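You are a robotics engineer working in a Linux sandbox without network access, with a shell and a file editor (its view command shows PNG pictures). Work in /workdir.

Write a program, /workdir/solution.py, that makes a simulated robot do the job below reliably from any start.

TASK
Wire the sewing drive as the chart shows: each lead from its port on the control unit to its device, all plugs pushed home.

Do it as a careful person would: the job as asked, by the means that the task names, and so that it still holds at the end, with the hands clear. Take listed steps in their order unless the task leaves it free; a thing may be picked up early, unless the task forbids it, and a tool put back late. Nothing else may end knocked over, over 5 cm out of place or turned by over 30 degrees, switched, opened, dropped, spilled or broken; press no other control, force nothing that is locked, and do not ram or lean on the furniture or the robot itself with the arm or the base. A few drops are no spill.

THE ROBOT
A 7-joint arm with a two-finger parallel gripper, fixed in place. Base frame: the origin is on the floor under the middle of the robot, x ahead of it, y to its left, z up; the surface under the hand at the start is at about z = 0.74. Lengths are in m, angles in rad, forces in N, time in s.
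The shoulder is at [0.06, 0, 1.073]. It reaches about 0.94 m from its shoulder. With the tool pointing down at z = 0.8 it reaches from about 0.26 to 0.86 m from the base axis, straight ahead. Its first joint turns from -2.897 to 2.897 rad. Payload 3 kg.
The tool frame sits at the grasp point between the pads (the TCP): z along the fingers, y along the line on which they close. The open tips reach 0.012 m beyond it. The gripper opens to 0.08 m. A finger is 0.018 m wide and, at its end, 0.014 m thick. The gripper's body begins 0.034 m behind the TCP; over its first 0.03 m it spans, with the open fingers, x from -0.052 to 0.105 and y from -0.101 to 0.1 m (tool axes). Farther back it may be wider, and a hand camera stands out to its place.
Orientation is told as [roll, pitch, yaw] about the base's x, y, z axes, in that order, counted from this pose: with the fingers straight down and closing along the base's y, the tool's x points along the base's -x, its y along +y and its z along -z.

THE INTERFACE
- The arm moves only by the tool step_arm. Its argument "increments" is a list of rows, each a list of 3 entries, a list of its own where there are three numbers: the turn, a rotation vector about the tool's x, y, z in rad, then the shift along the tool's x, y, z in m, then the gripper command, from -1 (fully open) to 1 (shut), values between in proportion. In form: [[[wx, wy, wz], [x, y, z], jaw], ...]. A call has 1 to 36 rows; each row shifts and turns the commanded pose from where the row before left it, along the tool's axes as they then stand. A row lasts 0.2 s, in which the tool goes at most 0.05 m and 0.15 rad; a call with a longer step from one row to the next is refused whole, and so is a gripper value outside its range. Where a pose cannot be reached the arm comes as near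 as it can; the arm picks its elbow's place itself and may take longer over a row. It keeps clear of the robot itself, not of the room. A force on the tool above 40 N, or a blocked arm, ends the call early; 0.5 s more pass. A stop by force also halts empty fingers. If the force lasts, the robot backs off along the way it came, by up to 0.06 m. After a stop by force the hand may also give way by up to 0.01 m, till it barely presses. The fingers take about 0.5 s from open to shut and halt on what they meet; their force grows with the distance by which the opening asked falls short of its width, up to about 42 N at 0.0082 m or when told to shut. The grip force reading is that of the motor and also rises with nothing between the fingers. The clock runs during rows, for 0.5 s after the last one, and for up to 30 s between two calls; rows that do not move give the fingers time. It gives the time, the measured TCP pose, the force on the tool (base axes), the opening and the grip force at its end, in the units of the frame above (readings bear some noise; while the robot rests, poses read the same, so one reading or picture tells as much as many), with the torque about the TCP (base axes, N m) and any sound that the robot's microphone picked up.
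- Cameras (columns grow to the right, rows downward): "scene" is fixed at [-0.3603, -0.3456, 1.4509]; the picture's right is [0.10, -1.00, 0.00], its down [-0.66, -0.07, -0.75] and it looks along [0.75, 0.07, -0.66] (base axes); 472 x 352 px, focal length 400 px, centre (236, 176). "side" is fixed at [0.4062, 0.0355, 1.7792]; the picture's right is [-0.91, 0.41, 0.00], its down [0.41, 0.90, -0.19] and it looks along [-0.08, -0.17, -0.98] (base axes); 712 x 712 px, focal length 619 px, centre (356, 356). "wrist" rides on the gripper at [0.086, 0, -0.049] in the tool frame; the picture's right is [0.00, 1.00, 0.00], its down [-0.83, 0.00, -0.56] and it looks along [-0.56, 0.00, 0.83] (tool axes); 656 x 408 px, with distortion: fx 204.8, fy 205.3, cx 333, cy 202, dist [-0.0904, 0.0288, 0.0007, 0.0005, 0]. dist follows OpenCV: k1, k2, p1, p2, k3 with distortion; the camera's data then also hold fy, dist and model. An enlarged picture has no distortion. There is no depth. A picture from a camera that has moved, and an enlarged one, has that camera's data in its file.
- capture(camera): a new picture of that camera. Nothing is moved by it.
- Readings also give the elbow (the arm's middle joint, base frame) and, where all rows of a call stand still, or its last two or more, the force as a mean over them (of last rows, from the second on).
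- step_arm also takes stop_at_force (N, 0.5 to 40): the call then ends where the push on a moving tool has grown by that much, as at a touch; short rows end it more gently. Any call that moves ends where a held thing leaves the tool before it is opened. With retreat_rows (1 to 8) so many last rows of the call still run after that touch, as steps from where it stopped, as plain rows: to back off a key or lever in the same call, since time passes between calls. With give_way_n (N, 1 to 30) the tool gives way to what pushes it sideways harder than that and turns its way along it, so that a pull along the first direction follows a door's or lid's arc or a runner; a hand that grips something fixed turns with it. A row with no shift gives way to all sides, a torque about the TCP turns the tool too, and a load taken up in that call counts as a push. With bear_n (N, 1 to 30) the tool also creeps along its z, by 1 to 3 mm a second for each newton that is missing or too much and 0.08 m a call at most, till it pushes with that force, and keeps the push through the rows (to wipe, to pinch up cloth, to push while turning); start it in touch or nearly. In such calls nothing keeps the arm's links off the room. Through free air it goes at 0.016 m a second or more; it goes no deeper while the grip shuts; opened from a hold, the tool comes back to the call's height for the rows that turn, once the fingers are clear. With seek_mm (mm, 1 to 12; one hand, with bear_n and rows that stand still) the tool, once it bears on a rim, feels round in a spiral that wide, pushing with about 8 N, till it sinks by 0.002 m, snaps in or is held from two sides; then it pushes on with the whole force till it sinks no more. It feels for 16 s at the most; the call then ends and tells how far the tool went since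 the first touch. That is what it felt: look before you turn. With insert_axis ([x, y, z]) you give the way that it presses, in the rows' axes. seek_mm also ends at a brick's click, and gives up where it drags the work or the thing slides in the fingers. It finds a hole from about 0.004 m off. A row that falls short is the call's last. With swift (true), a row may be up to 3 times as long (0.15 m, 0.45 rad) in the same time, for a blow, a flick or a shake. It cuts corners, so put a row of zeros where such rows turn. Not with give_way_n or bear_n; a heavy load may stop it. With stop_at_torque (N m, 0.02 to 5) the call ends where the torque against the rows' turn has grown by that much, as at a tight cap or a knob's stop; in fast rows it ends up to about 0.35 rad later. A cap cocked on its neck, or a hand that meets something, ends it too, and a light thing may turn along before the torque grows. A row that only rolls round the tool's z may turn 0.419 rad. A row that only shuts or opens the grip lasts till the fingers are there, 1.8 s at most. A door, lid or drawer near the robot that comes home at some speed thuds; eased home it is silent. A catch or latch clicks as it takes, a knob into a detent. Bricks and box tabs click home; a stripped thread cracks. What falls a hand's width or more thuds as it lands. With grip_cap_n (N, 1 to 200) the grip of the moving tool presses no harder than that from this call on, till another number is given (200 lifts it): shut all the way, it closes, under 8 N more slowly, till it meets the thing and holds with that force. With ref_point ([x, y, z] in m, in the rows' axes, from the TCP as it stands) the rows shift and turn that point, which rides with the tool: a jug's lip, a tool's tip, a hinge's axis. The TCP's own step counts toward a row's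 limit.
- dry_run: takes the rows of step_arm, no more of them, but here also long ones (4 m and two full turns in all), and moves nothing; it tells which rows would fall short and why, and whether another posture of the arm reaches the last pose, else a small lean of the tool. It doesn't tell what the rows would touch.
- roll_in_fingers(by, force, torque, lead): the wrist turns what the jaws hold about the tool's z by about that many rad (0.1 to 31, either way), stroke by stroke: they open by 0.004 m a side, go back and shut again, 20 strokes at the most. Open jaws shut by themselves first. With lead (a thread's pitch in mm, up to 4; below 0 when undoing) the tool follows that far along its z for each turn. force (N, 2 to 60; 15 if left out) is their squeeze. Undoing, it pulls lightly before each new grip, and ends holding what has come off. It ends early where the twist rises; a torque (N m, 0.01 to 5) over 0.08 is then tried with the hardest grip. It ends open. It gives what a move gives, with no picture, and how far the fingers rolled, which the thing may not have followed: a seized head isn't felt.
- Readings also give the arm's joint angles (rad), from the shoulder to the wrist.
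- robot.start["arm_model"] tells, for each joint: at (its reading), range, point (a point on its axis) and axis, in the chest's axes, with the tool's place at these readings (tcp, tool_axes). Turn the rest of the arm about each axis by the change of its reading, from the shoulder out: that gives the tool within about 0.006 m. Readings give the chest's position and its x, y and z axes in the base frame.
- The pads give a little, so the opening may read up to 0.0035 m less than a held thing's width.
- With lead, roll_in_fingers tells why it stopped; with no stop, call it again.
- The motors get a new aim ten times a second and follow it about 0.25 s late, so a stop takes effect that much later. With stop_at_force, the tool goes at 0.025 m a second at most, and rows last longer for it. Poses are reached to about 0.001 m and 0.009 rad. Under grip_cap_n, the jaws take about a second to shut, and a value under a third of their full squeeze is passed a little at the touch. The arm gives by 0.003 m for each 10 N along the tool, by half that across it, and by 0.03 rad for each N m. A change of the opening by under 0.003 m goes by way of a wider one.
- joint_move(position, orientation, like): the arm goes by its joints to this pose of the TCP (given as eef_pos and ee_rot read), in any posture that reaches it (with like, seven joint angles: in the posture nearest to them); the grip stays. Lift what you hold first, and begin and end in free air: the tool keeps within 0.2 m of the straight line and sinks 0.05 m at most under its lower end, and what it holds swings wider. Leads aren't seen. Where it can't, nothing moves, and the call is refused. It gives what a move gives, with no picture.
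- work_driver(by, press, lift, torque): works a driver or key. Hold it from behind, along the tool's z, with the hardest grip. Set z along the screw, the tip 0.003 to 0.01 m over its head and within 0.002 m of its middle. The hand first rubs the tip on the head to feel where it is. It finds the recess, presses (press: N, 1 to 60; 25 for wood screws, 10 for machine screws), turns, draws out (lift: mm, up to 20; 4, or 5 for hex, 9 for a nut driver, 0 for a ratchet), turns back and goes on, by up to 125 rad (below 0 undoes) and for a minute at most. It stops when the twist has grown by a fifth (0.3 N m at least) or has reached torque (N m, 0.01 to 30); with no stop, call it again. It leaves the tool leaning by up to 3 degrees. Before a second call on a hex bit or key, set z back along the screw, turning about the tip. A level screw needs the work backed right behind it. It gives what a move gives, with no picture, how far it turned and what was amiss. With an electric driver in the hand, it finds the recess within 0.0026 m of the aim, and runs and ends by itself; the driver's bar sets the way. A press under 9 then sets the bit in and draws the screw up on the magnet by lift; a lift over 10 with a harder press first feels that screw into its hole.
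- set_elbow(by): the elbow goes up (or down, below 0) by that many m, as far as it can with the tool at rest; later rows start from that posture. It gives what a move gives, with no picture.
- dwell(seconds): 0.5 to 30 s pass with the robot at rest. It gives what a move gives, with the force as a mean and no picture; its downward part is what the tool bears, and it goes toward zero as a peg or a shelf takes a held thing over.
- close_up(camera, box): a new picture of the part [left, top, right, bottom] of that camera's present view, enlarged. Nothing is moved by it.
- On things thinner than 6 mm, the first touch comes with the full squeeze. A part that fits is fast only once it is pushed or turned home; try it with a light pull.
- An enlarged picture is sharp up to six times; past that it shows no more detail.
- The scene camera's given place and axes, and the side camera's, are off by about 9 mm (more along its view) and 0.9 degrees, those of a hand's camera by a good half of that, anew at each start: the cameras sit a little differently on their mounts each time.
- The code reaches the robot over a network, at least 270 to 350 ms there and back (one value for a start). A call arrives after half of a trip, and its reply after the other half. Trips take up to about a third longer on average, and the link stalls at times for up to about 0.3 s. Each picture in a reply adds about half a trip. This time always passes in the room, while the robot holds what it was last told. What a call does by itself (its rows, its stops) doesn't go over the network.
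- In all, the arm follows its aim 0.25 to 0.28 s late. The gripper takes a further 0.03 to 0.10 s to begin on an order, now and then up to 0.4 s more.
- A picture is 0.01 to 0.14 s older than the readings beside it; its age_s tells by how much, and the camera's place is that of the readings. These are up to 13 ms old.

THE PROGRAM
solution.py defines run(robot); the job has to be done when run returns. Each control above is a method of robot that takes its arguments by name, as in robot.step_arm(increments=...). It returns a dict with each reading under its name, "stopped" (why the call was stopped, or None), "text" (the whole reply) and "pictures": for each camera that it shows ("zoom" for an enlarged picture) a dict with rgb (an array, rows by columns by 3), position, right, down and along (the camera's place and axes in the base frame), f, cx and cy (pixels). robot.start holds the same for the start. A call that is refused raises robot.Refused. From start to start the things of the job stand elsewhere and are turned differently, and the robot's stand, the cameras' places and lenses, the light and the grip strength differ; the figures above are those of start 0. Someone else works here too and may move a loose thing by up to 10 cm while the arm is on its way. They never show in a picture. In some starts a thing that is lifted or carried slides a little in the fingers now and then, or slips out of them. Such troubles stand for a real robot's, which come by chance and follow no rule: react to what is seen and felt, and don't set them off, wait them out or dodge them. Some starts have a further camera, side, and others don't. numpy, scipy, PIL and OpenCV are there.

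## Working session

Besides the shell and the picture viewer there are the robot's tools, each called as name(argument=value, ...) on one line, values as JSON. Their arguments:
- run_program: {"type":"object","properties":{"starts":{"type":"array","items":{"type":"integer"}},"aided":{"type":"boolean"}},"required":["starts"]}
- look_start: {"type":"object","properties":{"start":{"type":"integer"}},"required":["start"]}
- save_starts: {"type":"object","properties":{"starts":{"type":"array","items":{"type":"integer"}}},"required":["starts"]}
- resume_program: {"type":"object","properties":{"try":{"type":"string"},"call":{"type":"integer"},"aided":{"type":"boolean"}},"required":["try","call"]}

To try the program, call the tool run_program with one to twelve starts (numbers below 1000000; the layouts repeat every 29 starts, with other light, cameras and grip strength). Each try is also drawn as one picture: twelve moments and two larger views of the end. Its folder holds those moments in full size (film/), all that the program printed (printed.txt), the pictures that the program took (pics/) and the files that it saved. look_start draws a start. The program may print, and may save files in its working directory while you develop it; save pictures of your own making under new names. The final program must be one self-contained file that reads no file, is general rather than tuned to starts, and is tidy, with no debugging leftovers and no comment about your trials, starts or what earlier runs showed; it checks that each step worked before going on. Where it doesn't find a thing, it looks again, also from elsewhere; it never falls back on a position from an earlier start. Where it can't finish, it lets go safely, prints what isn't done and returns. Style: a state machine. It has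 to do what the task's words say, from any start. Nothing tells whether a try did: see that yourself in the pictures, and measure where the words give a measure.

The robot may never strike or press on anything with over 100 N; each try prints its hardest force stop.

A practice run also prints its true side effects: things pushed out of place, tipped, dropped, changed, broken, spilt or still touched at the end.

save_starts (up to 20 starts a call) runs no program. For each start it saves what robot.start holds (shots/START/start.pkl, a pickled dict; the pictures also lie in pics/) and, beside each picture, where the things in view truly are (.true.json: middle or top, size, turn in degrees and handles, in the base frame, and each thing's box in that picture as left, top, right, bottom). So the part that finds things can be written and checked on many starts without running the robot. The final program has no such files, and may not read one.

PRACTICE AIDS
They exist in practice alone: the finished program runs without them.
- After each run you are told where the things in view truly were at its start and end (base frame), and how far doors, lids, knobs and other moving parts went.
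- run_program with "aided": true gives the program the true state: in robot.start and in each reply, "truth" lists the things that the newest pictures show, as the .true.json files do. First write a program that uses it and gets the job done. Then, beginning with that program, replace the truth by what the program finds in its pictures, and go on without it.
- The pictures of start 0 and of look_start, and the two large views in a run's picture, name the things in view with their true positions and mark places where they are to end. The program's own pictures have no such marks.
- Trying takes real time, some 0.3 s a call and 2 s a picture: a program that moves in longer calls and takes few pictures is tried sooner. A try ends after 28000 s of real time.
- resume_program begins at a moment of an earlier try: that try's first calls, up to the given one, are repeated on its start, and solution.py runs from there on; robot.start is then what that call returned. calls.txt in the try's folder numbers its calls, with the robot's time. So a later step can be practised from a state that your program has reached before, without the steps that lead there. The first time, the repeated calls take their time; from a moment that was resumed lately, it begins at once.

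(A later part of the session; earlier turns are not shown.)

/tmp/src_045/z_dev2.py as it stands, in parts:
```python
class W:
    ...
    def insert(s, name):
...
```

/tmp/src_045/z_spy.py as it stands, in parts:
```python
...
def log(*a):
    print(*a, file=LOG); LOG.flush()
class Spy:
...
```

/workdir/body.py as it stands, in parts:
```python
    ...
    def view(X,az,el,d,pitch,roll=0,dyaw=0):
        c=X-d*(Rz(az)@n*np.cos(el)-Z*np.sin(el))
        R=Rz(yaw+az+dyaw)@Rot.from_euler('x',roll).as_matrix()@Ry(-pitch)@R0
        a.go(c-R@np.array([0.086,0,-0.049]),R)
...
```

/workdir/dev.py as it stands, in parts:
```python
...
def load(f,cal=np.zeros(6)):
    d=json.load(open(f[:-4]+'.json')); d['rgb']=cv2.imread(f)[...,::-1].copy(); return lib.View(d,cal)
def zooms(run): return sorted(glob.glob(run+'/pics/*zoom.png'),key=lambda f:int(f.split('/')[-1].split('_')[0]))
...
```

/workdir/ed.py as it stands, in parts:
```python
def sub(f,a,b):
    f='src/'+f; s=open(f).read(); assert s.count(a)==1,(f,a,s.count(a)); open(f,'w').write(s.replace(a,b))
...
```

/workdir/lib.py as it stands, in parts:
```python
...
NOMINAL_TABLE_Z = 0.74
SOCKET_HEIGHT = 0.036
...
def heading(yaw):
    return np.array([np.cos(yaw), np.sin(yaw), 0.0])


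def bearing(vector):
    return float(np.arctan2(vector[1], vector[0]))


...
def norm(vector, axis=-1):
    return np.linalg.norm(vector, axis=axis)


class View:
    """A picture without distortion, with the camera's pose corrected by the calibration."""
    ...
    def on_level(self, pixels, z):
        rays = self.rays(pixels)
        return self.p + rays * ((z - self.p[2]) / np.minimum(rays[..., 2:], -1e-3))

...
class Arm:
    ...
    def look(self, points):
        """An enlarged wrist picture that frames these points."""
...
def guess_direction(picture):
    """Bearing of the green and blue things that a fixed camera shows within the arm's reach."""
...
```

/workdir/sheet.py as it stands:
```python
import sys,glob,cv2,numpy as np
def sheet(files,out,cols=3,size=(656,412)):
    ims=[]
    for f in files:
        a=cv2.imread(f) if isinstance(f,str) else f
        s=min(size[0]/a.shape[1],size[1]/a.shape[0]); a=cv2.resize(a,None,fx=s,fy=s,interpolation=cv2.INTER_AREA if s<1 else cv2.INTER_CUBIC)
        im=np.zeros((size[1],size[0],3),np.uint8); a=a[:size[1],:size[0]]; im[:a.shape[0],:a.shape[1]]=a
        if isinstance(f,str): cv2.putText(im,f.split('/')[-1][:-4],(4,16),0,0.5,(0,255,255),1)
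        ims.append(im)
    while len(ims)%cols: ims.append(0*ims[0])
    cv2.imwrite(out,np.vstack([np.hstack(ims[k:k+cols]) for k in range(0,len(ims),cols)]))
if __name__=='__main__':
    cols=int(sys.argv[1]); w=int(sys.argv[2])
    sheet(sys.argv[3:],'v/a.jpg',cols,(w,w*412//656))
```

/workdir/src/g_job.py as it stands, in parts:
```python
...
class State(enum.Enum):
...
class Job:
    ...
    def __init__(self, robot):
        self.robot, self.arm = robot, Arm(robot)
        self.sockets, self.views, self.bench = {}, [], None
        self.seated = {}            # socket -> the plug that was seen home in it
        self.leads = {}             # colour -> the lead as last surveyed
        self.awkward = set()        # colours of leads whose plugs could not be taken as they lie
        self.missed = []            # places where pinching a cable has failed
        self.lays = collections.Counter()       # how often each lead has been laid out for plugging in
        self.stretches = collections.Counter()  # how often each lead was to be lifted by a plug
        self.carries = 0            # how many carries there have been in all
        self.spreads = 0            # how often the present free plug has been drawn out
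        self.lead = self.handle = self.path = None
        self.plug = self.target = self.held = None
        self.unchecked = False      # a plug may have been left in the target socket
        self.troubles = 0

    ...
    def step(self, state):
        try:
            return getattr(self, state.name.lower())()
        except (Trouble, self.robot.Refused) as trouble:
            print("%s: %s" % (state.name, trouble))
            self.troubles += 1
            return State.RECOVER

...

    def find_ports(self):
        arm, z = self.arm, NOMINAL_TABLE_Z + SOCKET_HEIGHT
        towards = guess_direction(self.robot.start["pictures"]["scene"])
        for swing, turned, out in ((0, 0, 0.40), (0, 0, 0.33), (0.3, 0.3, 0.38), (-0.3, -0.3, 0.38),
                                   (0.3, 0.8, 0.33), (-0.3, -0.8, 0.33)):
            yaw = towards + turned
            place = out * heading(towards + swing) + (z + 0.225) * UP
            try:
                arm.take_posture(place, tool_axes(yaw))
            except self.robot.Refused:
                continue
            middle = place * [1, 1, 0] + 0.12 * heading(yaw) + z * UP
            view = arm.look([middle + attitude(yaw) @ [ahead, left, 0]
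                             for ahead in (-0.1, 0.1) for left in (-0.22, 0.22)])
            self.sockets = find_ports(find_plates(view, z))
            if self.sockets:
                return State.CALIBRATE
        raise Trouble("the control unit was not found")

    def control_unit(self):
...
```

run_program(starts=[2043,2044,2045,2046,2047,2048,2049,2050,2051,2052,2053,2054])

```text
start 2043: the program ran to its end; ended at 756 s after 405 calls; force stops 0; side effects: none; picture: runs/047_start2043/film.png
truly, at the start (base frame, m): green lead middle [0.282, 0.208, 0.744]; green plug middle [0.292, 0.321, 0.748], turned -40.0 degrees; green plug middle [0.391, 0.237, 0.748], turned -40.0 degrees; yellow lead middle [0.073, 0.359, 0.743]; yellow plug middle [0.067, 0.47, 0.748], turned -33.0 degrees; yellow plug middle [0.177, 0.4, 0.748], turned -33.0 degrees; red lead middle [0.445, 0.113, 0.743]; red plug middle [0.453, 0.226, 0.748], turned -39.0 degrees; red plug middle [0.554, 0.144, 0.748], turned -39.0 degrees; blue lead middle [0.225, 0.258, 0.743]; blue plug middle [0.233, 0.369, 0.748], turned -40.0 degrees; blue plug middle [0.333, 0.286, 0.748], turned -40.0 degrees
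truly, at the end (base frame, m): green lead middle [0.23, 0.402, 0.765]; green plug middle [0.212, 0.531, 0.776], turned -45.0 degrees; green plug middle [0.36, 0.383, 0.776], turned -45.0 degrees; yellow lead middle [0.395, 0.228, 0.765]; yellow plug middle [0.39, 0.351, 0.776], turned -45.0 degrees; yellow plug middle [0.519, 0.222, 0.776], turned -45.0 degrees; red lead middle [0.295, 0.333, 0.762]; red plug middle [0.283, 0.46, 0.776], turned -45.0 degrees; red plug middle [0.423, 0.321, 0.776], turned -45.0 degrees; blue lead middle [0.467, 0.161, 0.767]; blue plug middle [0.452, 0.288, 0.776], turned -45.0 degrees; blue plug middle [0.593, 0.148, 0.776], turned -45.0 degrees; pink footbed middle [0.657, -0.014, 0.762], turned -45.0 degrees; heel strap middle [0.767, 0.074, 0.771], turned -45.0 degrees; cork midsole middle [0.721, -0.078, 0.766], turned -45.0 degrees; sole board middle [0.721, -0.078, 0.75], turned -45.0 degrees

start 2044: the program ran to its end; ended at 674 s after 373 calls; force stops 0; side effects: none; picture: runs/047_start2044/film.png
truly, at the start (base frame, m): green lead middle [0.337, 0.153, 0.743]; green plug middle [0.299, 0.26, 0.748], turned -16.0 degrees; green plug middle [0.425, 0.225, 0.748], turned -16.0 degrees; yellow lead middle [0.074, 0.417, 0.743]; yellow plug middle [0.056, 0.528, 0.748], turned -26.0 degrees; yellow plug middle [0.172, 0.47, 0.748], turned -26.0 degrees; red lead middle [0.406, 0.048, 0.743]; red plug middle [0.432, 0.158, 0.748], turned -48.0 degrees; red plug middle [0.519, 0.061, 0.748], turned -48.0 degrees; blue lead middle [0.244, 0.29, 0.743]; blue plug middle [0.232, 0.389, 0.748], turned -21.0 degrees; blue plug middle [0.353, 0.342, 0.748], turned -21.0 degrees; pink footbed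 middle [0.622, 0.021, 0.762], turned -45.0 degrees
truly, at the end (base frame, m): green lead middle [0.195, 0.436, 0.766]; green plug middle [0.177, 0.566, 0.776], turned -45.0 degrees; green plug middle [0.325, 0.418, 0.776], turned -45.0 degrees; yellow lead middle [0.36, 0.263, 0.764]; yellow plug middle [0.355, 0.386, 0.776], turned -45.0 degrees; yellow plug middle [0.483, 0.257, 0.776], turned -45.0 degrees; red lead middle [0.259, 0.368, 0.762]; red plug middle [0.248, 0.495, 0.776], turned -45.0 degrees; red plug middle [0.387, 0.356, 0.776], turned -45.0 degrees; blue lead middle [0.424, 0.205, 0.766]; blue plug middle [0.417, 0.324, 0.776], turned -45.0 degrees; blue plug middle [0.558, 0.183, 0.776], turned -45.0 degrees; pink footbed middle [0.622, 0.021, 0.762], turned -45.0 degrees; heel strap middle [0.732, 0.109, 0.771], turned -45.0 degrees; cork midsole middle [0.686, -0.043, 0.766], turned -45.0 degrees; sole board middle [0.686, -0.042, 0.75], turned -45.0 degrees

start 2045: the program ran to its end; ended at 610 s after 337 calls; force stops 0; side effects: none; picture: runs/047_start2045/film.png
truly, at the start (base frame, m): green lead middle [0.317, 0.207, 0.744]; green plug middle [0.341, 0.319, 0.748], turned -45.0 degrees; green plug middle [0.428, 0.222, 0.748], turned -48.0 degrees; yellow lead middle [0.139, 0.401, 0.743]; yellow plug middle [0.132, 0.513, 0.748], turned -32.0 degrees; yellow plug middle [0.242, 0.443, 0.748], turned -32.0 degrees; red lead middle [0.503, -0.024, 0.743]; red plug middle [0.53, 0.085, 0.748], turned -49.0 degrees; red plug middle [0.615, -0.013, 0.748], turned -49.0 degrees; blue lead middle [0.297, 0.262, 0.743]; blue plug middle [0.301, 0.374, 0.748], turned -37.0 degrees; blue plug middle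 [0.404, 0.295, 0.748], turned -37.0 degrees
truly, at the end (base frame, m): green lead middle [0.266, 0.366, 0.766]; green plug middle [0.248, 0.495, 0.776], turned -45.0 degrees; green plug middle [0.395, 0.348, 0.776], turned -45.0 degrees; yellow lead middle [0.43, 0.193, 0.764]; yellow plug middle [0.425, 0.315, 0.776], turned -45.0 degrees; yellow plug middle [0.554, 0.186, 0.776], turned -45.0 degrees; red lead middle [0.33, 0.297, 0.763]; red plug middle [0.319, 0.424, 0.776], turned -45.0 degrees; red plug middle [0.458, 0.285, 0.776], turned -45.0 degrees; blue lead middle [0.501, 0.126, 0.766]; blue plug middle [0.488, 0.253, 0.776], turned -45.0 degrees; blue plug middle [0.628, 0.112, 0.776], turned -45.0 degrees; pink footbed middle [0.693, -0.049, 0.762], turned -45.0 degrees; heel strap middle [0.802, 0.039, 0.771], turned -45.0 degrees; cork midsole middle [0.757, -0.113, 0.766], turned -45.0 degrees; sole board middle [0.757, -0.113, 0.75], turned -45.0 degrees

start 2046: the program ran to its end; ended at 767 s after 397 calls; force stops 0; side effects: none; picture: runs/047_start2046/film.png
truly, at the start (base frame, m): green lead middle [0.205, 0.33, 0.743]; green plug middle [0.25, 0.434, 0.748], turned -56.0 degrees; green plug middle [0.317, 0.323, 0.748], turned -59.0 degrees; yellow lead middle [0.009, 0.405, 0.742]; yellow plug middle [0.013, 0.517, 0.748], turned -38.0 degrees; yellow plug middle [0.116, 0.437, 0.748], turned -38.0 degrees; red lead middle [0.442, 0.059, 0.743]; red plug middle [0.421, 0.17, 0.748], turned -25.0 degrees; red plug middle [0.539, 0.115, 0.748], turned -25.0 degrees; blue lead middle [0.198, 0.354, 0.745]; blue plug middle [0.212, 0.464, 0.748], turned -42.0 degrees; blue plug middle [0.306,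 0.379, 0.748], turned -44.0 degrees
truly, at the end (base frame, m): green lead middle [0.161, 0.473, 0.764]; green plug middle [0.142, 0.601, 0.776], turned -45.0 degrees; green plug middle [0.289, 0.454, 0.776], turned -45.0 degrees; yellow lead middle [0.324, 0.299, 0.764]; yellow plug middle [0.319, 0.421, 0.776], turned -45.0 degrees; yellow plug middle [0.448, 0.293, 0.776], turned -45.0 degrees; red lead middle [0.226, 0.404, 0.763]; red plug middle [0.352, 0.392, 0.776], turned 135.0 degrees; red plug middle [0.213, 0.53, 0.776], turned 136.0 degrees; blue lead middle [0.398, 0.232, 0.764]; blue plug middle [0.382, 0.359, 0.776], turned -45.0 degrees; blue plug middle [0.522, 0.218, 0.776], turned -45.0 degrees; pink footbed middle [0.587, 0.057, 0.762], turned -45.0 degrees; heel strap middle [0.696, 0.145, 0.771], turned -45.0 degrees; cork midsole middle [0.651, -0.007, 0.766], turned -45.0 degrees; sole board middle [0.651, -0.007, 0.75], turned -45.0 degrees

start 2047: the program ran to its end; ended at 644 s after 367 calls; force stops 0; side effects: none; picture: runs/047_start2047/film.png
truly, at the start (base frame, m): green lead middle [0.397, 0.226, 0.743]; green plug middle [0.443, 0.329, 0.748], turned -59.0 degrees; green plug middle [0.51, 0.218, 0.748], turned -59.0 degrees; yellow lead middle [0.192, 0.369, 0.744]; yellow plug middle [0.22, 0.475, 0.748], turned -48.0 degrees; yellow plug middle [0.305, 0.379, 0.748], turned -52.0 degrees; red lead middle [0.523, 0.019, 0.743]; red plug middle [0.48, 0.123, 0.748], turned -13.0 degrees; red plug middle [0.607, 0.095, 0.748], turned -13.0 degrees; blue lead middle [0.262, 0.325, 0.743]; blue plug middle [0.278, 0.435, 0.748], turned -43.0 degrees; blue plug middle [0.371, 0.345, 0.748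], turned -45.0 degrees
truly, at the end (base frame, m): green lead middle [0.266, 0.436, 0.766]; green plug middle [0.248, 0.566, 0.776], turned -45.0 degrees; green plug middle [0.395, 0.418, 0.776], turned -45.0 degrees; yellow lead middle [0.431, 0.263, 0.764]; yellow plug middle [0.425, 0.386, 0.776], turned -45.0 degrees; yellow plug middle [0.554, 0.257, 0.776], turned -45.0 degrees; red lead middle [0.33, 0.368, 0.763]; red plug middle [0.318, 0.495, 0.776], turned -45.0 degrees; red plug middle [0.458, 0.356, 0.776], turned -45.0 degrees; blue lead middle [0.501, 0.197, 0.766]; blue plug middle [0.488, 0.324, 0.776], turned -45.0 degrees; blue plug middle [0.628, 0.183, 0.776], turned -45.0 degrees; pink footbed middle [0.693, 0.021, 0.762], turned -45.0 degrees; heel strap middle [0.802, 0.109, 0.771], turned -45.0 degrees; cork midsole middle [0.757, -0.043, 0.766], turned -45.0 degrees; sole board middle [0.757, -0.042, 0.75], turned -45.0 degrees

start 2048: the program ran to its end; ended at 618 s after 332 calls; force stops 0; side effects: none; picture: runs/047_start2048/film.png
truly, at the start (base frame, m): green lead middle [0.406, 0.155, 0.743]; green plug middle [0.437, 0.264, 0.748], turned -51.0 degrees; green plug middle [0.519, 0.163, 0.748], turned -51.0 degrees; yellow lead middle [0.238, 0.287, 0.744]; yellow plug middle [0.255, 0.397, 0.748], turned -44.0 degrees; yellow plug middle [0.348, 0.306, 0.748], turned -45.0 degrees; red lead middle [0.551, -0.004, 0.743]; red plug middle [0.558, 0.108, 0.748], turned -39.0 degrees; red plug middle [0.66, 0.027, 0.748], turned -39.0 degrees; blue lead middle [0.316, 0.293, 0.743]; blue plug middle [0.32, 0.405, 0.748], turned -38.0 degrees; blue plug middle [0.423, 0.325, 0.748], turned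 -38.0 degrees; pink footbed middle [0.728, -0.014, 0.762], turned -45.0 degrees
truly, at the end (base frame, m): green lead middle [0.301, 0.401, 0.767]; green plug middle [0.283, 0.53, 0.776], turned -44.0 degrees; green plug middle [0.431, 0.383, 0.776], turned -45.0 degrees; yellow lead middle [0.466, 0.228, 0.765]; yellow plug middle [0.461, 0.35, 0.776], turned -45.0 degrees; yellow plug middle [0.589, 0.222, 0.777], turned -45.0 degrees; red lead middle [0.366, 0.332, 0.763]; red plug middle [0.354, 0.46, 0.776], turned -45.0 degrees; red plug middle [0.493, 0.32, 0.776], turned -45.0 degrees; blue lead middle [0.537, 0.161, 0.766]; blue plug middle [0.523, 0.288, 0.776], turned -45.0 degrees; blue plug middle [0.664, 0.148, 0.776], turned -45.0 degrees; pink footbed middle [0.728, -0.014, 0.762], turned -45.0 degrees; heel strap middle [0.838, 0.074, 0.771], turned -45.0 degrees; cork midsole middle [0.792, -0.078, 0.766], turned -45.0 degrees; sole board middle [0.792, -0.078, 0.75], turned -45.0 degrees

start 2049: the program ran to its end; ended at 642 s after 342 calls; force stops 0; side effects: none; picture: runs/047_start2049/film.png
truly, at the start (base frame, m): green lead middle [0.393, 0.135, 0.743]; green plug middle [0.356, 0.241, 0.748], turned -16.0 degrees; green plug middle [0.481, 0.206, 0.748], turned -16.0 degrees; yellow lead middle [0.112, 0.445, 0.743]; yellow plug middle [0.141, 0.553, 0.748], turned -51.0 degrees; yellow plug middle [0.224, 0.453, 0.748], turned -51.0 degrees; red lead middle [0.493, -0.012, 0.743]; red plug middle [0.493, 0.101, 0.748], turned -35.0 degrees; red plug middle [0.599, 0.026, 0.748], turned -35.0 degrees; blue lead middle [0.219, 0.331, 0.743]; blue plug middle [0.267, 0.432, 0.748], turned -61.0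 degrees; blue plug middle [0.33, 0.318, 0.748], turned -61.0 degrees; wiring chart middle [0.638, 0.545, 0.873], turned -48.0 degrees
truly, at the end (base frame, m): green lead middle [0.23, 0.401, 0.766]; green plug middle [0.212, 0.531, 0.776], turned -45.0 degrees; green plug middle [0.36, 0.383, 0.776], turned -45.0 degrees; yellow lead middle [0.396, 0.228, 0.762]; yellow plug middle [0.39, 0.35, 0.776], turned -45.0 degrees; yellow plug middle [0.519, 0.222, 0.776], turned -45.0 degrees; red lead middle [0.297, 0.335, 0.756]; red plug middle [0.283, 0.46, 0.776], turned -45.0 degrees; red plug middle [0.422, 0.321, 0.776], turned -45.0 degrees; blue lead middle [0.466, 0.162, 0.765]; blue plug middle [0.452, 0.288, 0.776], turned -45.0 degrees; blue plug middle [0.593, 0.148, 0.776], turned -45.0 degrees; pink footbed middle [0.657, -0.014, 0.762], turned -45.0 degrees; heel strap middle [0.767, 0.074, 0.771], turned -45.0 degrees; cork midsole middle [0.721, -0.078, 0.766], turned -45.0 degrees; sole board middle [0.721, -0.078, 0.75], turned -45.0 degrees

start 2050: the program ran to its end; ended at 409 s after 315 calls; force stops 0; side effects: none; picture: runs/047_start2050/film.png
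truly, at the start (base frame, m): green lead middle [0.302, 0.25, 0.743]; green plug middle [0.386, 0.317, 0.748], turned -87.0 degrees; green plug middle [0.401, 0.213, 0.748], turned -74.0 degrees; yellow lead middle [0.117, 0.511, 0.743]; yellow plug middle [0.125, 0.622, 0.748], turned -40.0 degrees; yellow plug middle [0.225, 0.538, 0.748], turned -40.0 degrees; red lead middle [0.457, 0.119, 0.743]; red plug middle [0.521, 0.212, 0.748], turned -70.0 degrees; red plug middle [0.566, 0.09, 0.748], turned -70.0 degrees; blue lead middle [0.252, 0.363, 0.743]; blue plug middle [0.247, 0.472, 0.748], turned -36.0 degrees; blue plug middle [0.358, 0.404, 0.748], turned -34.0 degrees; pink footbed middle [0.657, 0.057, 0.762], turned -45.0 degrees
truly, at the end (base frame, m): green lead middle [0.302, 0.25, 0.743]; green plug middle [0.386, 0.317, 0.748], turned -87.0 degrees; green plug middle [0.401, 0.213, 0.748], turned -74.0 degrees; yellow lead middle [0.117, 0.511, 0.743]; yellow plug middle [0.125, 0.622, 0.748], turned -40.0 degrees; yellow plug middle [0.225, 0.538, 0.748], turned -40.0 degrees; red lead middle [0.457, 0.119, 0.743]; red plug middle [0.521, 0.212, 0.748], turned -70.0 degrees; red plug middle [0.566, 0.09, 0.748], turned -70.0 degrees; blue lead middle [0.252, 0.363, 0.743]; blue plug middle [0.247, 0.472, 0.748], turned -36.0 degrees; blue plug middle [0.358, 0.404, 0.748], turned -34.0 degrees
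FIND_PORTS: the control unit was not found
FIND_PORTS: the control unit was not found
FIND_PORTS: the control unit was not found
FIND_PORTS: the control unit was not found
FIND_PORTS: the control unit was not found
FIND_PORTS: the control unit was not found
FIND_PORTS: the control unit was not found
FIND_PORTS: the control unit was not found
FIND_PORTS: the control unit was not found
FIND_PORTS: the control unit was not found
FIND_PORTS: the control unit was not found
FIND_PORTS: the control unit was not found
FIND_PORTS: the control unit was not found
FIND_PORTS: the control unit was not found
FIND_PORTS: the control unit was not found
FIND_PORTS: the control unit was not found
FIND_PORTS: the control unit was not found
FIND_PORTS: the control unit was not found
FIND_PORTS: the control unit was not found
FIND_PORTS: the control unit was not found
FIND_PORTS: the control unit was not found
Not done: the green lead is not plugged into A.
Not done: the green lead is not plugged into treadle.
Not done: the yellow lead is not plugged into B.
Not done: the yellow lead is not plugged into lamp.
Not done: the red lead is not plugged into C.
Not done: the red lead is not plugged into motor.
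Not done: the blue lead is not plugged into D.
Not done: the blue lead is not plugged into lift.

start 2051: the program ran to its end; ended at 821 s after 433 calls; force stops 0; side effects: none; picture: runs/047_start2051/film.png
truly, at the start (base frame, m): green lead middle [0.275, -0.149, 0.745]; green plug middle [0.348, -0.242, 0.748], turned -173.0 degrees; green plug middle [0.222, -0.24, 0.748], turned -169.0 degrees; yellow lead middle [0.394, -0.05, 0.743]; yellow plug middle [0.497, -0.009, 0.748], turned -104.0 degrees; yellow plug middle [0.466, -0.135, 0.748], turned -104.0 degrees; red lead middle [0.081, -0.267, 0.742]; red plug middle [0.17, -0.336, 0.748], turned -163.0 degrees; red plug middle [0.046, -0.375, 0.748], turned -163.0 degrees; blue lead middle [0.277, -0.163, 0.743]; blue plug middle [0.39, -0.169, 0.748], turned -131.0 degrees; blue plug middle [0.299, -0.274, 0.748], turned -131.0 degrees; wiring chart middle [0.476, -0.636, 0.873], turned -135.0 degrees; heel strap middle [0.074, -0.696, 0.771], turned -135.0 degrees; pink footbed middle [-0.014, -0.587, 0.762], turned -135.0 degrees
truly, at the end (base frame, m): green lead middle [0.403, -0.16, 0.764]; green plug middle [0.531, -0.142, 0.776], turned -135.0 degrees; green plug middle [0.383, -0.29, 0.776], turned -135.0 degrees; yellow lead middle [0.228, -0.325, 0.764]; yellow plug middle [0.35, -0.319, 0.777], turned -135.0 degrees; yellow plug middle [0.222, -0.448, 0.776], turned -135.0 degrees; red lead middle [0.333, -0.226, 0.76]; red plug middle [0.46, -0.213, 0.776], turned -135.0 degrees; red plug middle [0.321, -0.352, 0.776], turned -135.0 degrees; blue lead middle [0.163, -0.395, 0.765]; blue plug middle [0.288, -0.382, 0.776], turned -135.0 degrees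; blue plug middle [0.147, -0.522, 0.776], turned -135.0 degrees; pink footbed middle [-0.014, -0.587, 0.762], turned -135.0 degrees; heel strap middle [0.074, -0.696, 0.771], turned -135.0 degrees; cork midsole middle [-0.078, -0.651, 0.766], turned -135.0 degrees; sole board middle [-0.078, -0.651, 0.75], turned -135.0 degrees

start 2052: the program ran to its end; ended at 753 s after 405 calls; force stops 0; side effects: none; picture: runs/047_start2052/film.png
truly, at the start (base frame, m): green lead middle [0.317, 0.264, 0.743]; green plug middle [0.392, 0.348, 0.748], turned -77.0 degrees; green plug middle [0.422, 0.222, 0.748], turned -77.0 degrees; yellow lead middle [0.107, 0.474, 0.743]; yellow plug middle [0.132, 0.583, 0.748], turned -48.0 degrees; yellow plug middle [0.218, 0.486, 0.748], turned -48.0 degrees; red lead middle [0.441, 0.139, 0.743]; red plug middle [0.52, 0.22, 0.748], turned -79.0 degrees; red plug middle [0.544, 0.092, 0.748], turned -79.0 degrees; blue lead middle [0.248, 0.375, 0.743]; blue plug middle [0.266, 0.485, 0.748], turned -45.0 degrees; blue plug middle [0.358, 0.393, 0.748], turned -45.0 degrees
truly, at the end (base frame, m): green lead middle [0.23, 0.471, 0.769]; green plug middle [0.213, 0.601, 0.776], turned -44.0 degrees; green plug middle [0.36, 0.454, 0.776], turned -45.0 degrees; yellow lead middle [0.394, 0.299, 0.768]; yellow plug middle [0.39, 0.421, 0.776], turned -45.0 degrees; yellow plug middle [0.519, 0.293, 0.776], turned -45.0 degrees; red lead middle [0.295, 0.404, 0.767]; red plug middle [0.423, 0.391, 0.776], turned 135.0 degrees; red plug middle [0.283, 0.531, 0.776], turned 135.0 degrees; blue lead middle [0.465, 0.232, 0.768]; blue plug middle [0.452, 0.359, 0.777], turned -45.0 degrees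; blue plug middle [0.593, 0.218, 0.776], turned -45.0 degrees; pink footbed middle [0.657, 0.057, 0.762], turned -45.0 degrees; heel strap middle [0.767, 0.145, 0.771], turned -45.0 degrees; cork midsole middle [0.721, -0.007, 0.766], turned -45.0 degrees; sole board middle [0.721, -0.007, 0.75], turned -45.0 degrees
GRASP_PLUG: the red plug is no longer where it was

start 2053: the program ran to its end; ended at 769 s after 414 calls; force stops 0; side effects: none; picture: runs/047_start2053/film.png
truly, at the start (base frame, m): green lead middle [0.358, 0.254, 0.743]; green plug middle [0.395, 0.361, 0.748], turned -55.0 degrees; green plug middle [0.472, 0.255, 0.748], turned -54.0 degrees; yellow lead middle [0.189, 0.521, 0.743]; yellow plug middle [0.252, 0.613, 0.748], turned -70.0 degrees; yellow plug middle [0.297, 0.491, 0.748], turned -70.0 degrees; red lead middle [0.479, 0.063, 0.743]; red plug middle [0.488, 0.175, 0.748], turned -40.0 degrees; red plug middle [0.588, 0.092, 0.748], turned -40.0 degrees; blue lead middle [0.287, 0.278, 0.744]; blue plug middle [0.314, 0.388, 0.748], turned -45.0 degrees; blue plug middle [0.395, 0.291, 0.748], turned -48.0 degrees
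truly, at the end (base frame, m): green lead middle [0.302, 0.401, 0.772]; green plug middle [0.431, 0.383, 0.777], turned 135.0 degrees; green plug middle [0.283, 0.531, 0.776], turned 135.0 degrees; yellow lead middle [0.466, 0.228, 0.762]; yellow plug middle [0.461, 0.351, 0.776], turned -45.0 degrees; yellow plug middle [0.59, 0.222, 0.776], turned -45.0 degrees; red lead middle [0.365, 0.334, 0.76]; red plug middle [0.354, 0.46, 0.776], turned -45.0 degrees; red plug middle [0.493, 0.321, 0.776], turned -45.0 degrees; blue lead middle [0.537, 0.161, 0.765]; blue plug middle [0.523, 0.288, 0.776], turned -45.0 degrees; blue plug middle [0.664, 0.148, 0.776], turned -45.0 degrees; pink footbed middle [0.728, -0.014, 0.762], turned -45.0 degrees; heel strap middle [0.838, 0.074, 0.771], turned -45.0 degrees; cork midsole middle [0.792, -0.078, 0.766], turned -45.0 degrees; sole board middle [0.792, -0.078, 0.75], turned -45.0 degrees

start 2054: the program ran to its end; ended at 854 s after 445 calls; force stops 0; side effects: none; picture: runs/047_start2054/film.png
truly, at the start (base frame, m): green lead middle [0.196, -0.195, 0.745]; green plug middle [0.301, -0.239, 0.748], turned -146.0 degrees; green plug middle [0.192, -0.307, 0.748], turned -147.0 degrees; yellow lead middle [0.378, -0.041, 0.743]; yellow plug middle [0.484, -0.077, 0.748], turned -144.0 degrees; yellow plug middle [0.378, -0.153, 0.748], turned -144.0 degrees; red lead middle [0.021, -0.378, 0.743]; red plug middle [0.134, -0.375, 0.748], turned -124.0 degrees; red plug middle [0.062, -0.484, 0.748], turned -123.0 degrees; blue lead middle [0.223, -0.184, 0.743]; blue plug middle [0.328, -0.205, 0.748], turned -139.0 degrees; blue plug middle [0.237, -0.299, 0.748], turned -140.0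 degrees
truly, at the end (base frame, m): green lead middle [0.366, -0.197, 0.762]; green plug middle [0.495, -0.177, 0.776], turned -135.0 degrees; green plug middle [0.348, -0.325, 0.776], turned -135.0 degrees; yellow lead middle [0.194, -0.36, 0.76]; yellow plug middle [0.315, -0.355, 0.776], turned -135.0 degrees; yellow plug middle [0.186, -0.483, 0.776], turned -135.0 degrees; red lead middle [0.297, -0.26, 0.76]; red plug middle [0.424, -0.248, 0.776], turned -135.0 degrees; red plug middle [0.285, -0.387, 0.776], turned -135.0 degrees; blue lead middle [0.129, -0.431, 0.761]; blue plug middle [0.253, -0.417, 0.776], turned -135.0 degrees; blue plug middle [0.112, -0.558, 0.776], turned -135.0 degrees; pink footbed middle [-0.05, -0.622, 0.762], turned -135.0 degrees; heel strap middle [0.039, -0.732, 0.771], turned -135.0 degrees; cork midsole middle [-0.113, -0.686, 0.766], turned -135.0 degrees; sole board middle [-0.113, -0.686, 0.75], turned -135.0 degrees
```

```bash
cd /workdir && python3 - <<'E'
import dev,glob
from sheet import sheet
Z=dev.zooms('runs/047_start2050'); print(len(Z))
sheet(Z[:6],'v/a.jpg',3,(656,408))
E
ls runs/047_start2050/pics | head -8; sed -n '/^def measure_plate/,$p' src/c_sockets.py
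```

```text
126
000_scene.json
000_scene.png
000_side.json
000_side.png
000_wrist.json
000_wrist.png
002_zoom.json
002_zoom.png
def measure_plate(view, socket, reach):
    """Pixels of a plate's corners, sought within reach of where they are expected, or None."""
    cell = 1e-4
    half = (PLATE_HALF / cell).round().astype(int)
    margin = 15
    extent = half + margin + int(reach / cell)
    across, up = np.meshgrid(*(np.arange(-e, e + 1) * cell for e in extent))
    grey = view.rgb.astype(np.float32).mean(2)
    patch = np.log(sample(grey, view.project(socket.on_face(across, up))) + 10)
    pattern = np.zeros(2 * (half[::-1] + margin) + 1, np.float32)
    pattern[margin:-margin, margin:-margin] = 1
    x, y = half + margin
    pattern[y - 35:y + 36, x - 40:x + 41] = 0
    _, match, _, corner = cv2.minMaxLoc(cv2.matchTemplate(patch, pattern, cv2.TM_CCOEFF_NORMED))
    if match < 0.5:
        return None
    middle = np.array(corner) + half + margin
    patch = cv2.GaussianBlur(np.exp(patch), (0, 0), 2)
    lines = {}
    for axis, side in itertools.product((0, 1), (-1, 1)):
        slope = -side * np.gradient(patch, axis=1 - axis)
        slope = slope if axis == 0 else slope.T
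        places = middle[1 - axis] + np.arange(-half[1 - axis] + 25, half[1 - axis] - 24, 5)
        first = middle[axis] + side * half[axis] - margin
        edge = np.array([first + peak(slope[k, first:first + 2 * margin + 1]) for k in places])
        line = np.polyfit(places, edge, 1)
        if np.std(edge - np.polyval(line, places)) > 1.2:
            return None
        lines[axis, side] = line
    found = []
    for sx, sy in ((-1, -1), (1, -1), (1, 1), (-1, 1)):
        (a, b), (c, d) = lines[0, sx], lines[1, sy]
        x = (a * d + b) / (1 - a * c)
        found.append([x, c * x + d])
    pixels = view.project(socket.on_face(*((np.array(found) - extent) * cell).T))
    return pixels if view.shows(pixels, 2).all() else None


def adjust(sightings, sockets, correction, scale=1.0):
    """Fit the camera's correction and the sockets to (view, socket name, corner pixels) triples.

    With a scale of 0 the pixels stand for the plates' middles.
    Returns the correction, the sockets and each sighting's misfit in pixels."""
    devices = [name for name in sockets if name not in PORTS]
    unit = np.mean([sockets[name].p for name in PORTS], axis=0)
    guess = np.r_[correction, unit, sockets["A"].yaw,
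                  np.ravel([np.r_[sockets[name].p[:2], sockets[name].yaw] for name in devices])]
    spread = np.r_[[0.01] * 3, [0.02] * 3, [0.03, 0.03, 0.03, 0.2], [0.03, 0.03, 0.2] * len(devices)]

    def unpack(x):
        control = Socket(x[6:9], x[9])
        found = {name: Socket(control.on_face((1.5 - k) * PORT_PITCH, 0.0), x[9])
                 for k, name in enumerate(PORTS)}
        for name, (px, py, yaw) in zip(devices, x[10:].reshape(-1, 3)):
            found[name] = Socket([px, py, x[8]], yaw)
        return found

    def misfit(x):
        corners = {name: socket.corners(scale) for name, socket in unpack(x).items()}
        for view in {view for view, _, _ in sightings}:
            view.correct(x[:6])
        errors = [(view.project(corners[name]) - pixels).ravel() for view, name, pixels in sightings]
        return np.concatenate(errors + [0.3 * (x - guess) / spread])

    x = least_squares(misfit, guess, x_scale=spread, loss="soft_l1", f_scale=0.7).x
    errors = misfit(x)[:8 * len(sightings)].reshape(-1, 8)
    return x[:6], unpack(x), np.sqrt(np.mean(errors ** 2, axis=1))


def guess_direction(picture):
    """Bearing of the green and blue things that a fixed camera shows within the arm's reach."""
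    view = View(picture)
    logs = np.log(cv2.GaussianBlur(view.rgb, (0, 0), 0.8).astype(np.float32) + 8)
    r, g, b = np.moveaxis(logs - np.median(logs - logs.mean(2, keepdims=True), axis=(0, 1)), 2, 0)
    rows, columns = np.nonzero((g - np.maximum(r, b) > 0.25) | ((b - r > 0.7) & (b - g > 0.3)))
    places = view.on_level(np.c_[columns, rows], NOMINAL_TABLE_Z)
    places = places[norm(places[:, :2]) < 0.7]
    return bearing(np.median(places, axis=0)) if len(places) > 10 else 0.0
```

View /workdir/v/a.jpg

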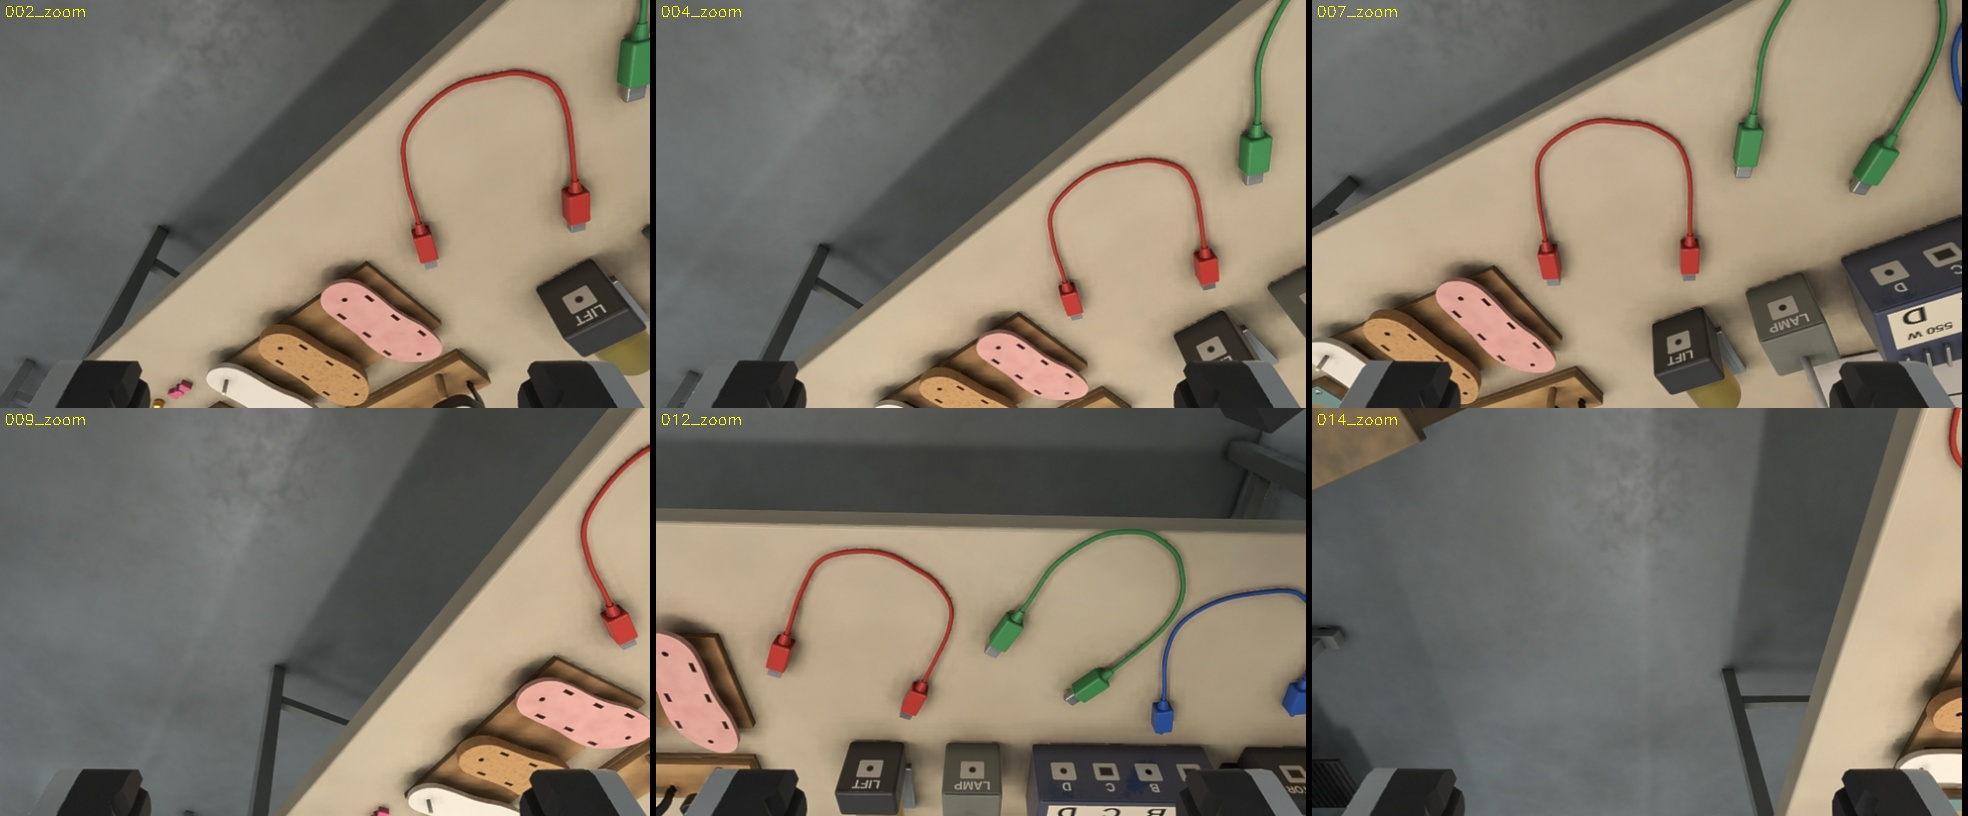

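```bash
cd /workdir && cat > /tmp/gd.py <<'E'
import sys; sys.path.insert(0,'/workdir')
import glob,json,cv2,numpy as np,lib,pickle,re
def pic(f):
    d=json.load(open(f[:-4]+'.json')); d['rgb']=cv2.imread(f)[...,::-1].copy(); return d
seen={}
for f in glob.glob('runs/*/pics/000_scene.png')+glob.glob('shots/*/pics/000_scene.png'):
    s=int(re.search(r'(?:start|shots/)(\d+)/',f).group(1)); seen[s]=f
print(len(seen))
by={}
for s,f in sorted(seen.items()):
    by.setdefault(s%29,[]).append((s,round(float(np.degrees(lib.guess_direction(pic(f)))))))
for k in sorted(by): print(k,[g for s,g in by[k]],[s for s,g in by[k] if g==0])
E
python3 /tmp/gd.py; python3 -c "
from sheet import sheet
sheet(['runs/047_start2050/pics/000_scene.png','runs/047_start2050/pics/000_wrist.png'],'v/a.jpg',2,(600,400))"
```

```text
168
0 [-28, -34, -29, -31, -32, -31, -31, -33, -31, -32] []
1 [33, 41, 37, 43, 42] []
2 [40, 39, 38, 39, 38] []
3 [39, 39, 43] []
4 [48, 52, 51, 49, 49] []
5 [34, 30, 31, 32, 34] []
6 [40, 37, 42] []
7 [26, 40, 42] []
8 [-52, -51, -52, -51, -53, -49, -53, -52, -53] []
9 [47, 49, 46] []
10 [-44, -49, -51, -46, -45, -47, -41, -47, -47] []
11 [65, 61, 63, 65] []
12 [43, 43, 43, 43, 44] []
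13 [39, 42, 42, 45, 43, 40] []
14 [33, 39, 39, 36, 37, 38] []
15 [39, 40, 38, 39, 36] []
16 [53, 53, 52, 55, 52] []
17 [36, 39, 34, 37, 38] []
18 [31, 33, 31, 34, 32, 30, 29] []
19 [36, 32, 34, 34, 34, 34] []
20 [42, 32, 41, 40, 0] [2050]
21 [-35, -38, -35, -36, -34, -38, -39, -34, -37, -38] []
22 [41, 44, 41, 43, 39] []
23 [35, 38, 39, 38, 41] []
24 [-48, -46, -44, -49, -51, -48, -52, -52, -45, -48, -48] []
25 [-46, -48, -46, -47, -49, -48, -44, -46, -44, -46] []
26 [41, 45, 42, 42] []
27 [49, 54, 49, 49, 48] []
28 [44, 45, 44, 37] []
```

View /workdir/v/a.jpg

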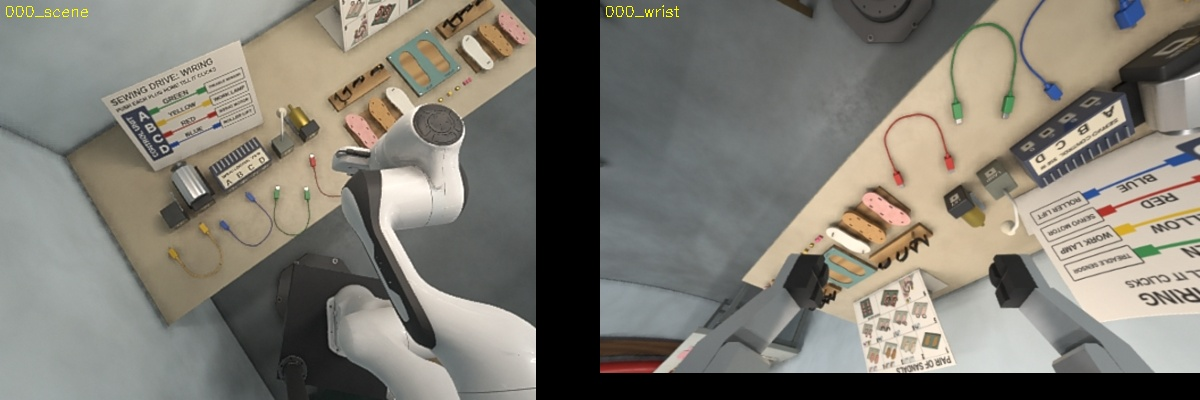

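```bash
cd /workdir && PYTHONPATH=. python3 - <<'E'
from ed import *
s=open('src/c_sockets.py').read()
i=s.index('def guess_direction')
s=s[:i]+'''def guess_direction(view):
    """Bearing of the green and blue things that a picture shows within the arm's reach, or None."""
    logs = np.log(cv2.GaussianBlur(view.rgb, (0, 0), 0.8).astype(np.float32) + 8)
    r, g, b = np.moveaxis(logs - np.median(logs - logs.mean(2, keepdims=True), axis=(0, 1)), 2, 0)
    vivid = np.maximum((g - np.maximum(r, b)) / 0.25, np.minimum((b - r) / 0.7, (b - g) / 0.3))
    for level in (1.0, 0.8, 0.6):
        rows, columns = np.nonzero(vivid > level)
        places = view.on_level(np.c_[columns, rows], NOMINAL_TABLE_Z)
        places = places[(norm(places[:, :2]) < 0.7) & (places[:, 0] > 0)]
        if len(places) > 20:
            return bearing(np.median(places, axis=0))
    return None
'''
open('src/c_sockets.py','w').write(s)
sub('g_job.py','''    def find_ports(self):
        arm, z = self.arm, NOMINAL_TABLE_Z + SOCKET_HEIGHT
        towards = guess_direction(self.robot.start["pictures"]["scene"])
        for swing, turned, out in ((0, 0, 0.40), (0, 0, 0.33), (0.3, 0.3, 0.38), (-0.3, -0.3, 0.38),
                                   (0.3, 0.8, 0.33), (-0.3, -0.8, 0.33)):
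            yaw = towards + turned
''','''    def find_ports(self):
        """Look towards the leads. Each miss ends with a wide look for them; where none shows, sweep round."""
        arm, z = self.arm, NOMINAL_TABLE_Z + SOCKET_HEIGHT
        for swing, turned, out in ((0, 0, 0.40), (0, 0, 0.33), (0, 0, 0.40), (0.3, 0.3, 0.38), (-0.3, -0.3, 0.38),
                                   (0.3, 0.8, 0.33), (-0.3, -0.8, 0.33)):
            towards = guess_direction(self.wide_view)
            if towards is None or self.troubles % 2:
                towards = next(self.sweep)
            yaw = towards + turned
''')
sub('g_job.py','''            if self.sockets:
                return State.CALIBRATE
''','''            if self.sockets:
                return State.CALIBRATE
            self.wide_view = arm.look([middle + side * heading(yaw + np.pi / 2) for side in (-1, 1)])
''')
sub('g_job.py','''        self.sockets, self.views, self.bench = {}, [], None
''','''        self.wide_view = View(robot.start["pictures"]["scene"])
        self.sweep = itertools.cycle((0.0, 0.8, -0.8))      # bearings at which to seek the control unit
        self.sockets, self.views, self.bench = {}, [], None
''')
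E
sh mk.sh; sed -i 's/lib.guess_direction(pic(f))/lib.guess_direction(lib.View(pic(f))) or 0/' /tmp/gd.py; python3 /tmp/gd.py
```

```text
168
0 [-28, -34, -29, -31, -32, -31, -31, -33, -31, -32] []
1 [33, 41, 37, 43, 42] []
2 [40, 39, 38, 39, 38] []
3 [39, 39, 43] []
4 [48, 52, 51, 49, 49] []
5 [34, 30, 31, 32, 34] []
6 [40, 37, 42] []
7 [26, 40, 42] []
8 [-52, -51, -52, -51, -53, -49, -53, -52, -53] []
9 [47, 49, 46] []
10 [-44, -49, -51, -46, -45, -47, -41, -47, -47] []
11 [65, 61, 63, 65] []
12 [43, 43, 43, 43, 44] []
13 [39, 42, 42, 45, 43, 40] []
14 [33, 39, 39, 36, 37, 38] []
15 [39, 40, 38, 39, 36] []
16 [53, 53, 52, 55, 52] []
17 [36, 39, 34, 37, 38] []
18 [31, 33, 31, 34, 32, 30, 29] []
19 [36, 32, 34, 34, 34, 34] []
20 [42, 32, 41, 40, 33] []
21 [-35, -38, -35, -36, -34, -38, -39, -34, -37, -38] []
22 [41, 44, 41, 43, 39] []
23 [35, 38, 39, 38, 41] []
24 [-48, -46, -44, -49, -51, -48, -52, -52, -45, -48, -48] []
25 [-46, -48, -46, -47, -49, -48, -44, -46, -44, -46] []
26 [41, 45, 42, 42] []
27 [49, 54, 49, 49, 48] []
28 [44, 45, 44, 37] []
```

```bash
cd /workdir && PYTHONPATH=. python3 - <<'E'
from ed import *
sub('g_job.py','''            if towards is None or self.troubles % 2:
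                towards = next(self.sweep)
''','''            if towards is None:
                towards, out = next(self.sweep), 0.33
''')
E
cat > src/z_x5.py <<'E'
_gd=guess_direction
class R(Dev):
    """Search from wrong or missing first guesses; stop once the ports are found."""
    def run(j):
        global guess_direction
        for first in (None,0.0,'flip','real'):
            n=[0]; seen=[]
            def fake(view):
                n[0]+=1; g=_gd(view)
                if n[0]==1: g=-g if first=='flip' else g if first=='real' else first
                if n[0]==1 and first=='flip': g=None; j.sweep=itertools.cycle((np.sign(-_gd(view))*0.8,0.0,np.sign(_gd(view))*0.8))
                seen.append(g if g is None else round(np.degrees(g))); return g
            guess_direction=fake
            j.wide_view=View(j.robot.start['pictures']['scene']); j.sockets={}
            r=j.step(State.FIND_PORTS); print(first,r.name,seen)
def run(robot):
    global JOB
    JOB=R(Spy(robot)); JOB.run()
E
sh mk.sh z_dev5.py z_x5.py
```

```text
(no output)
```

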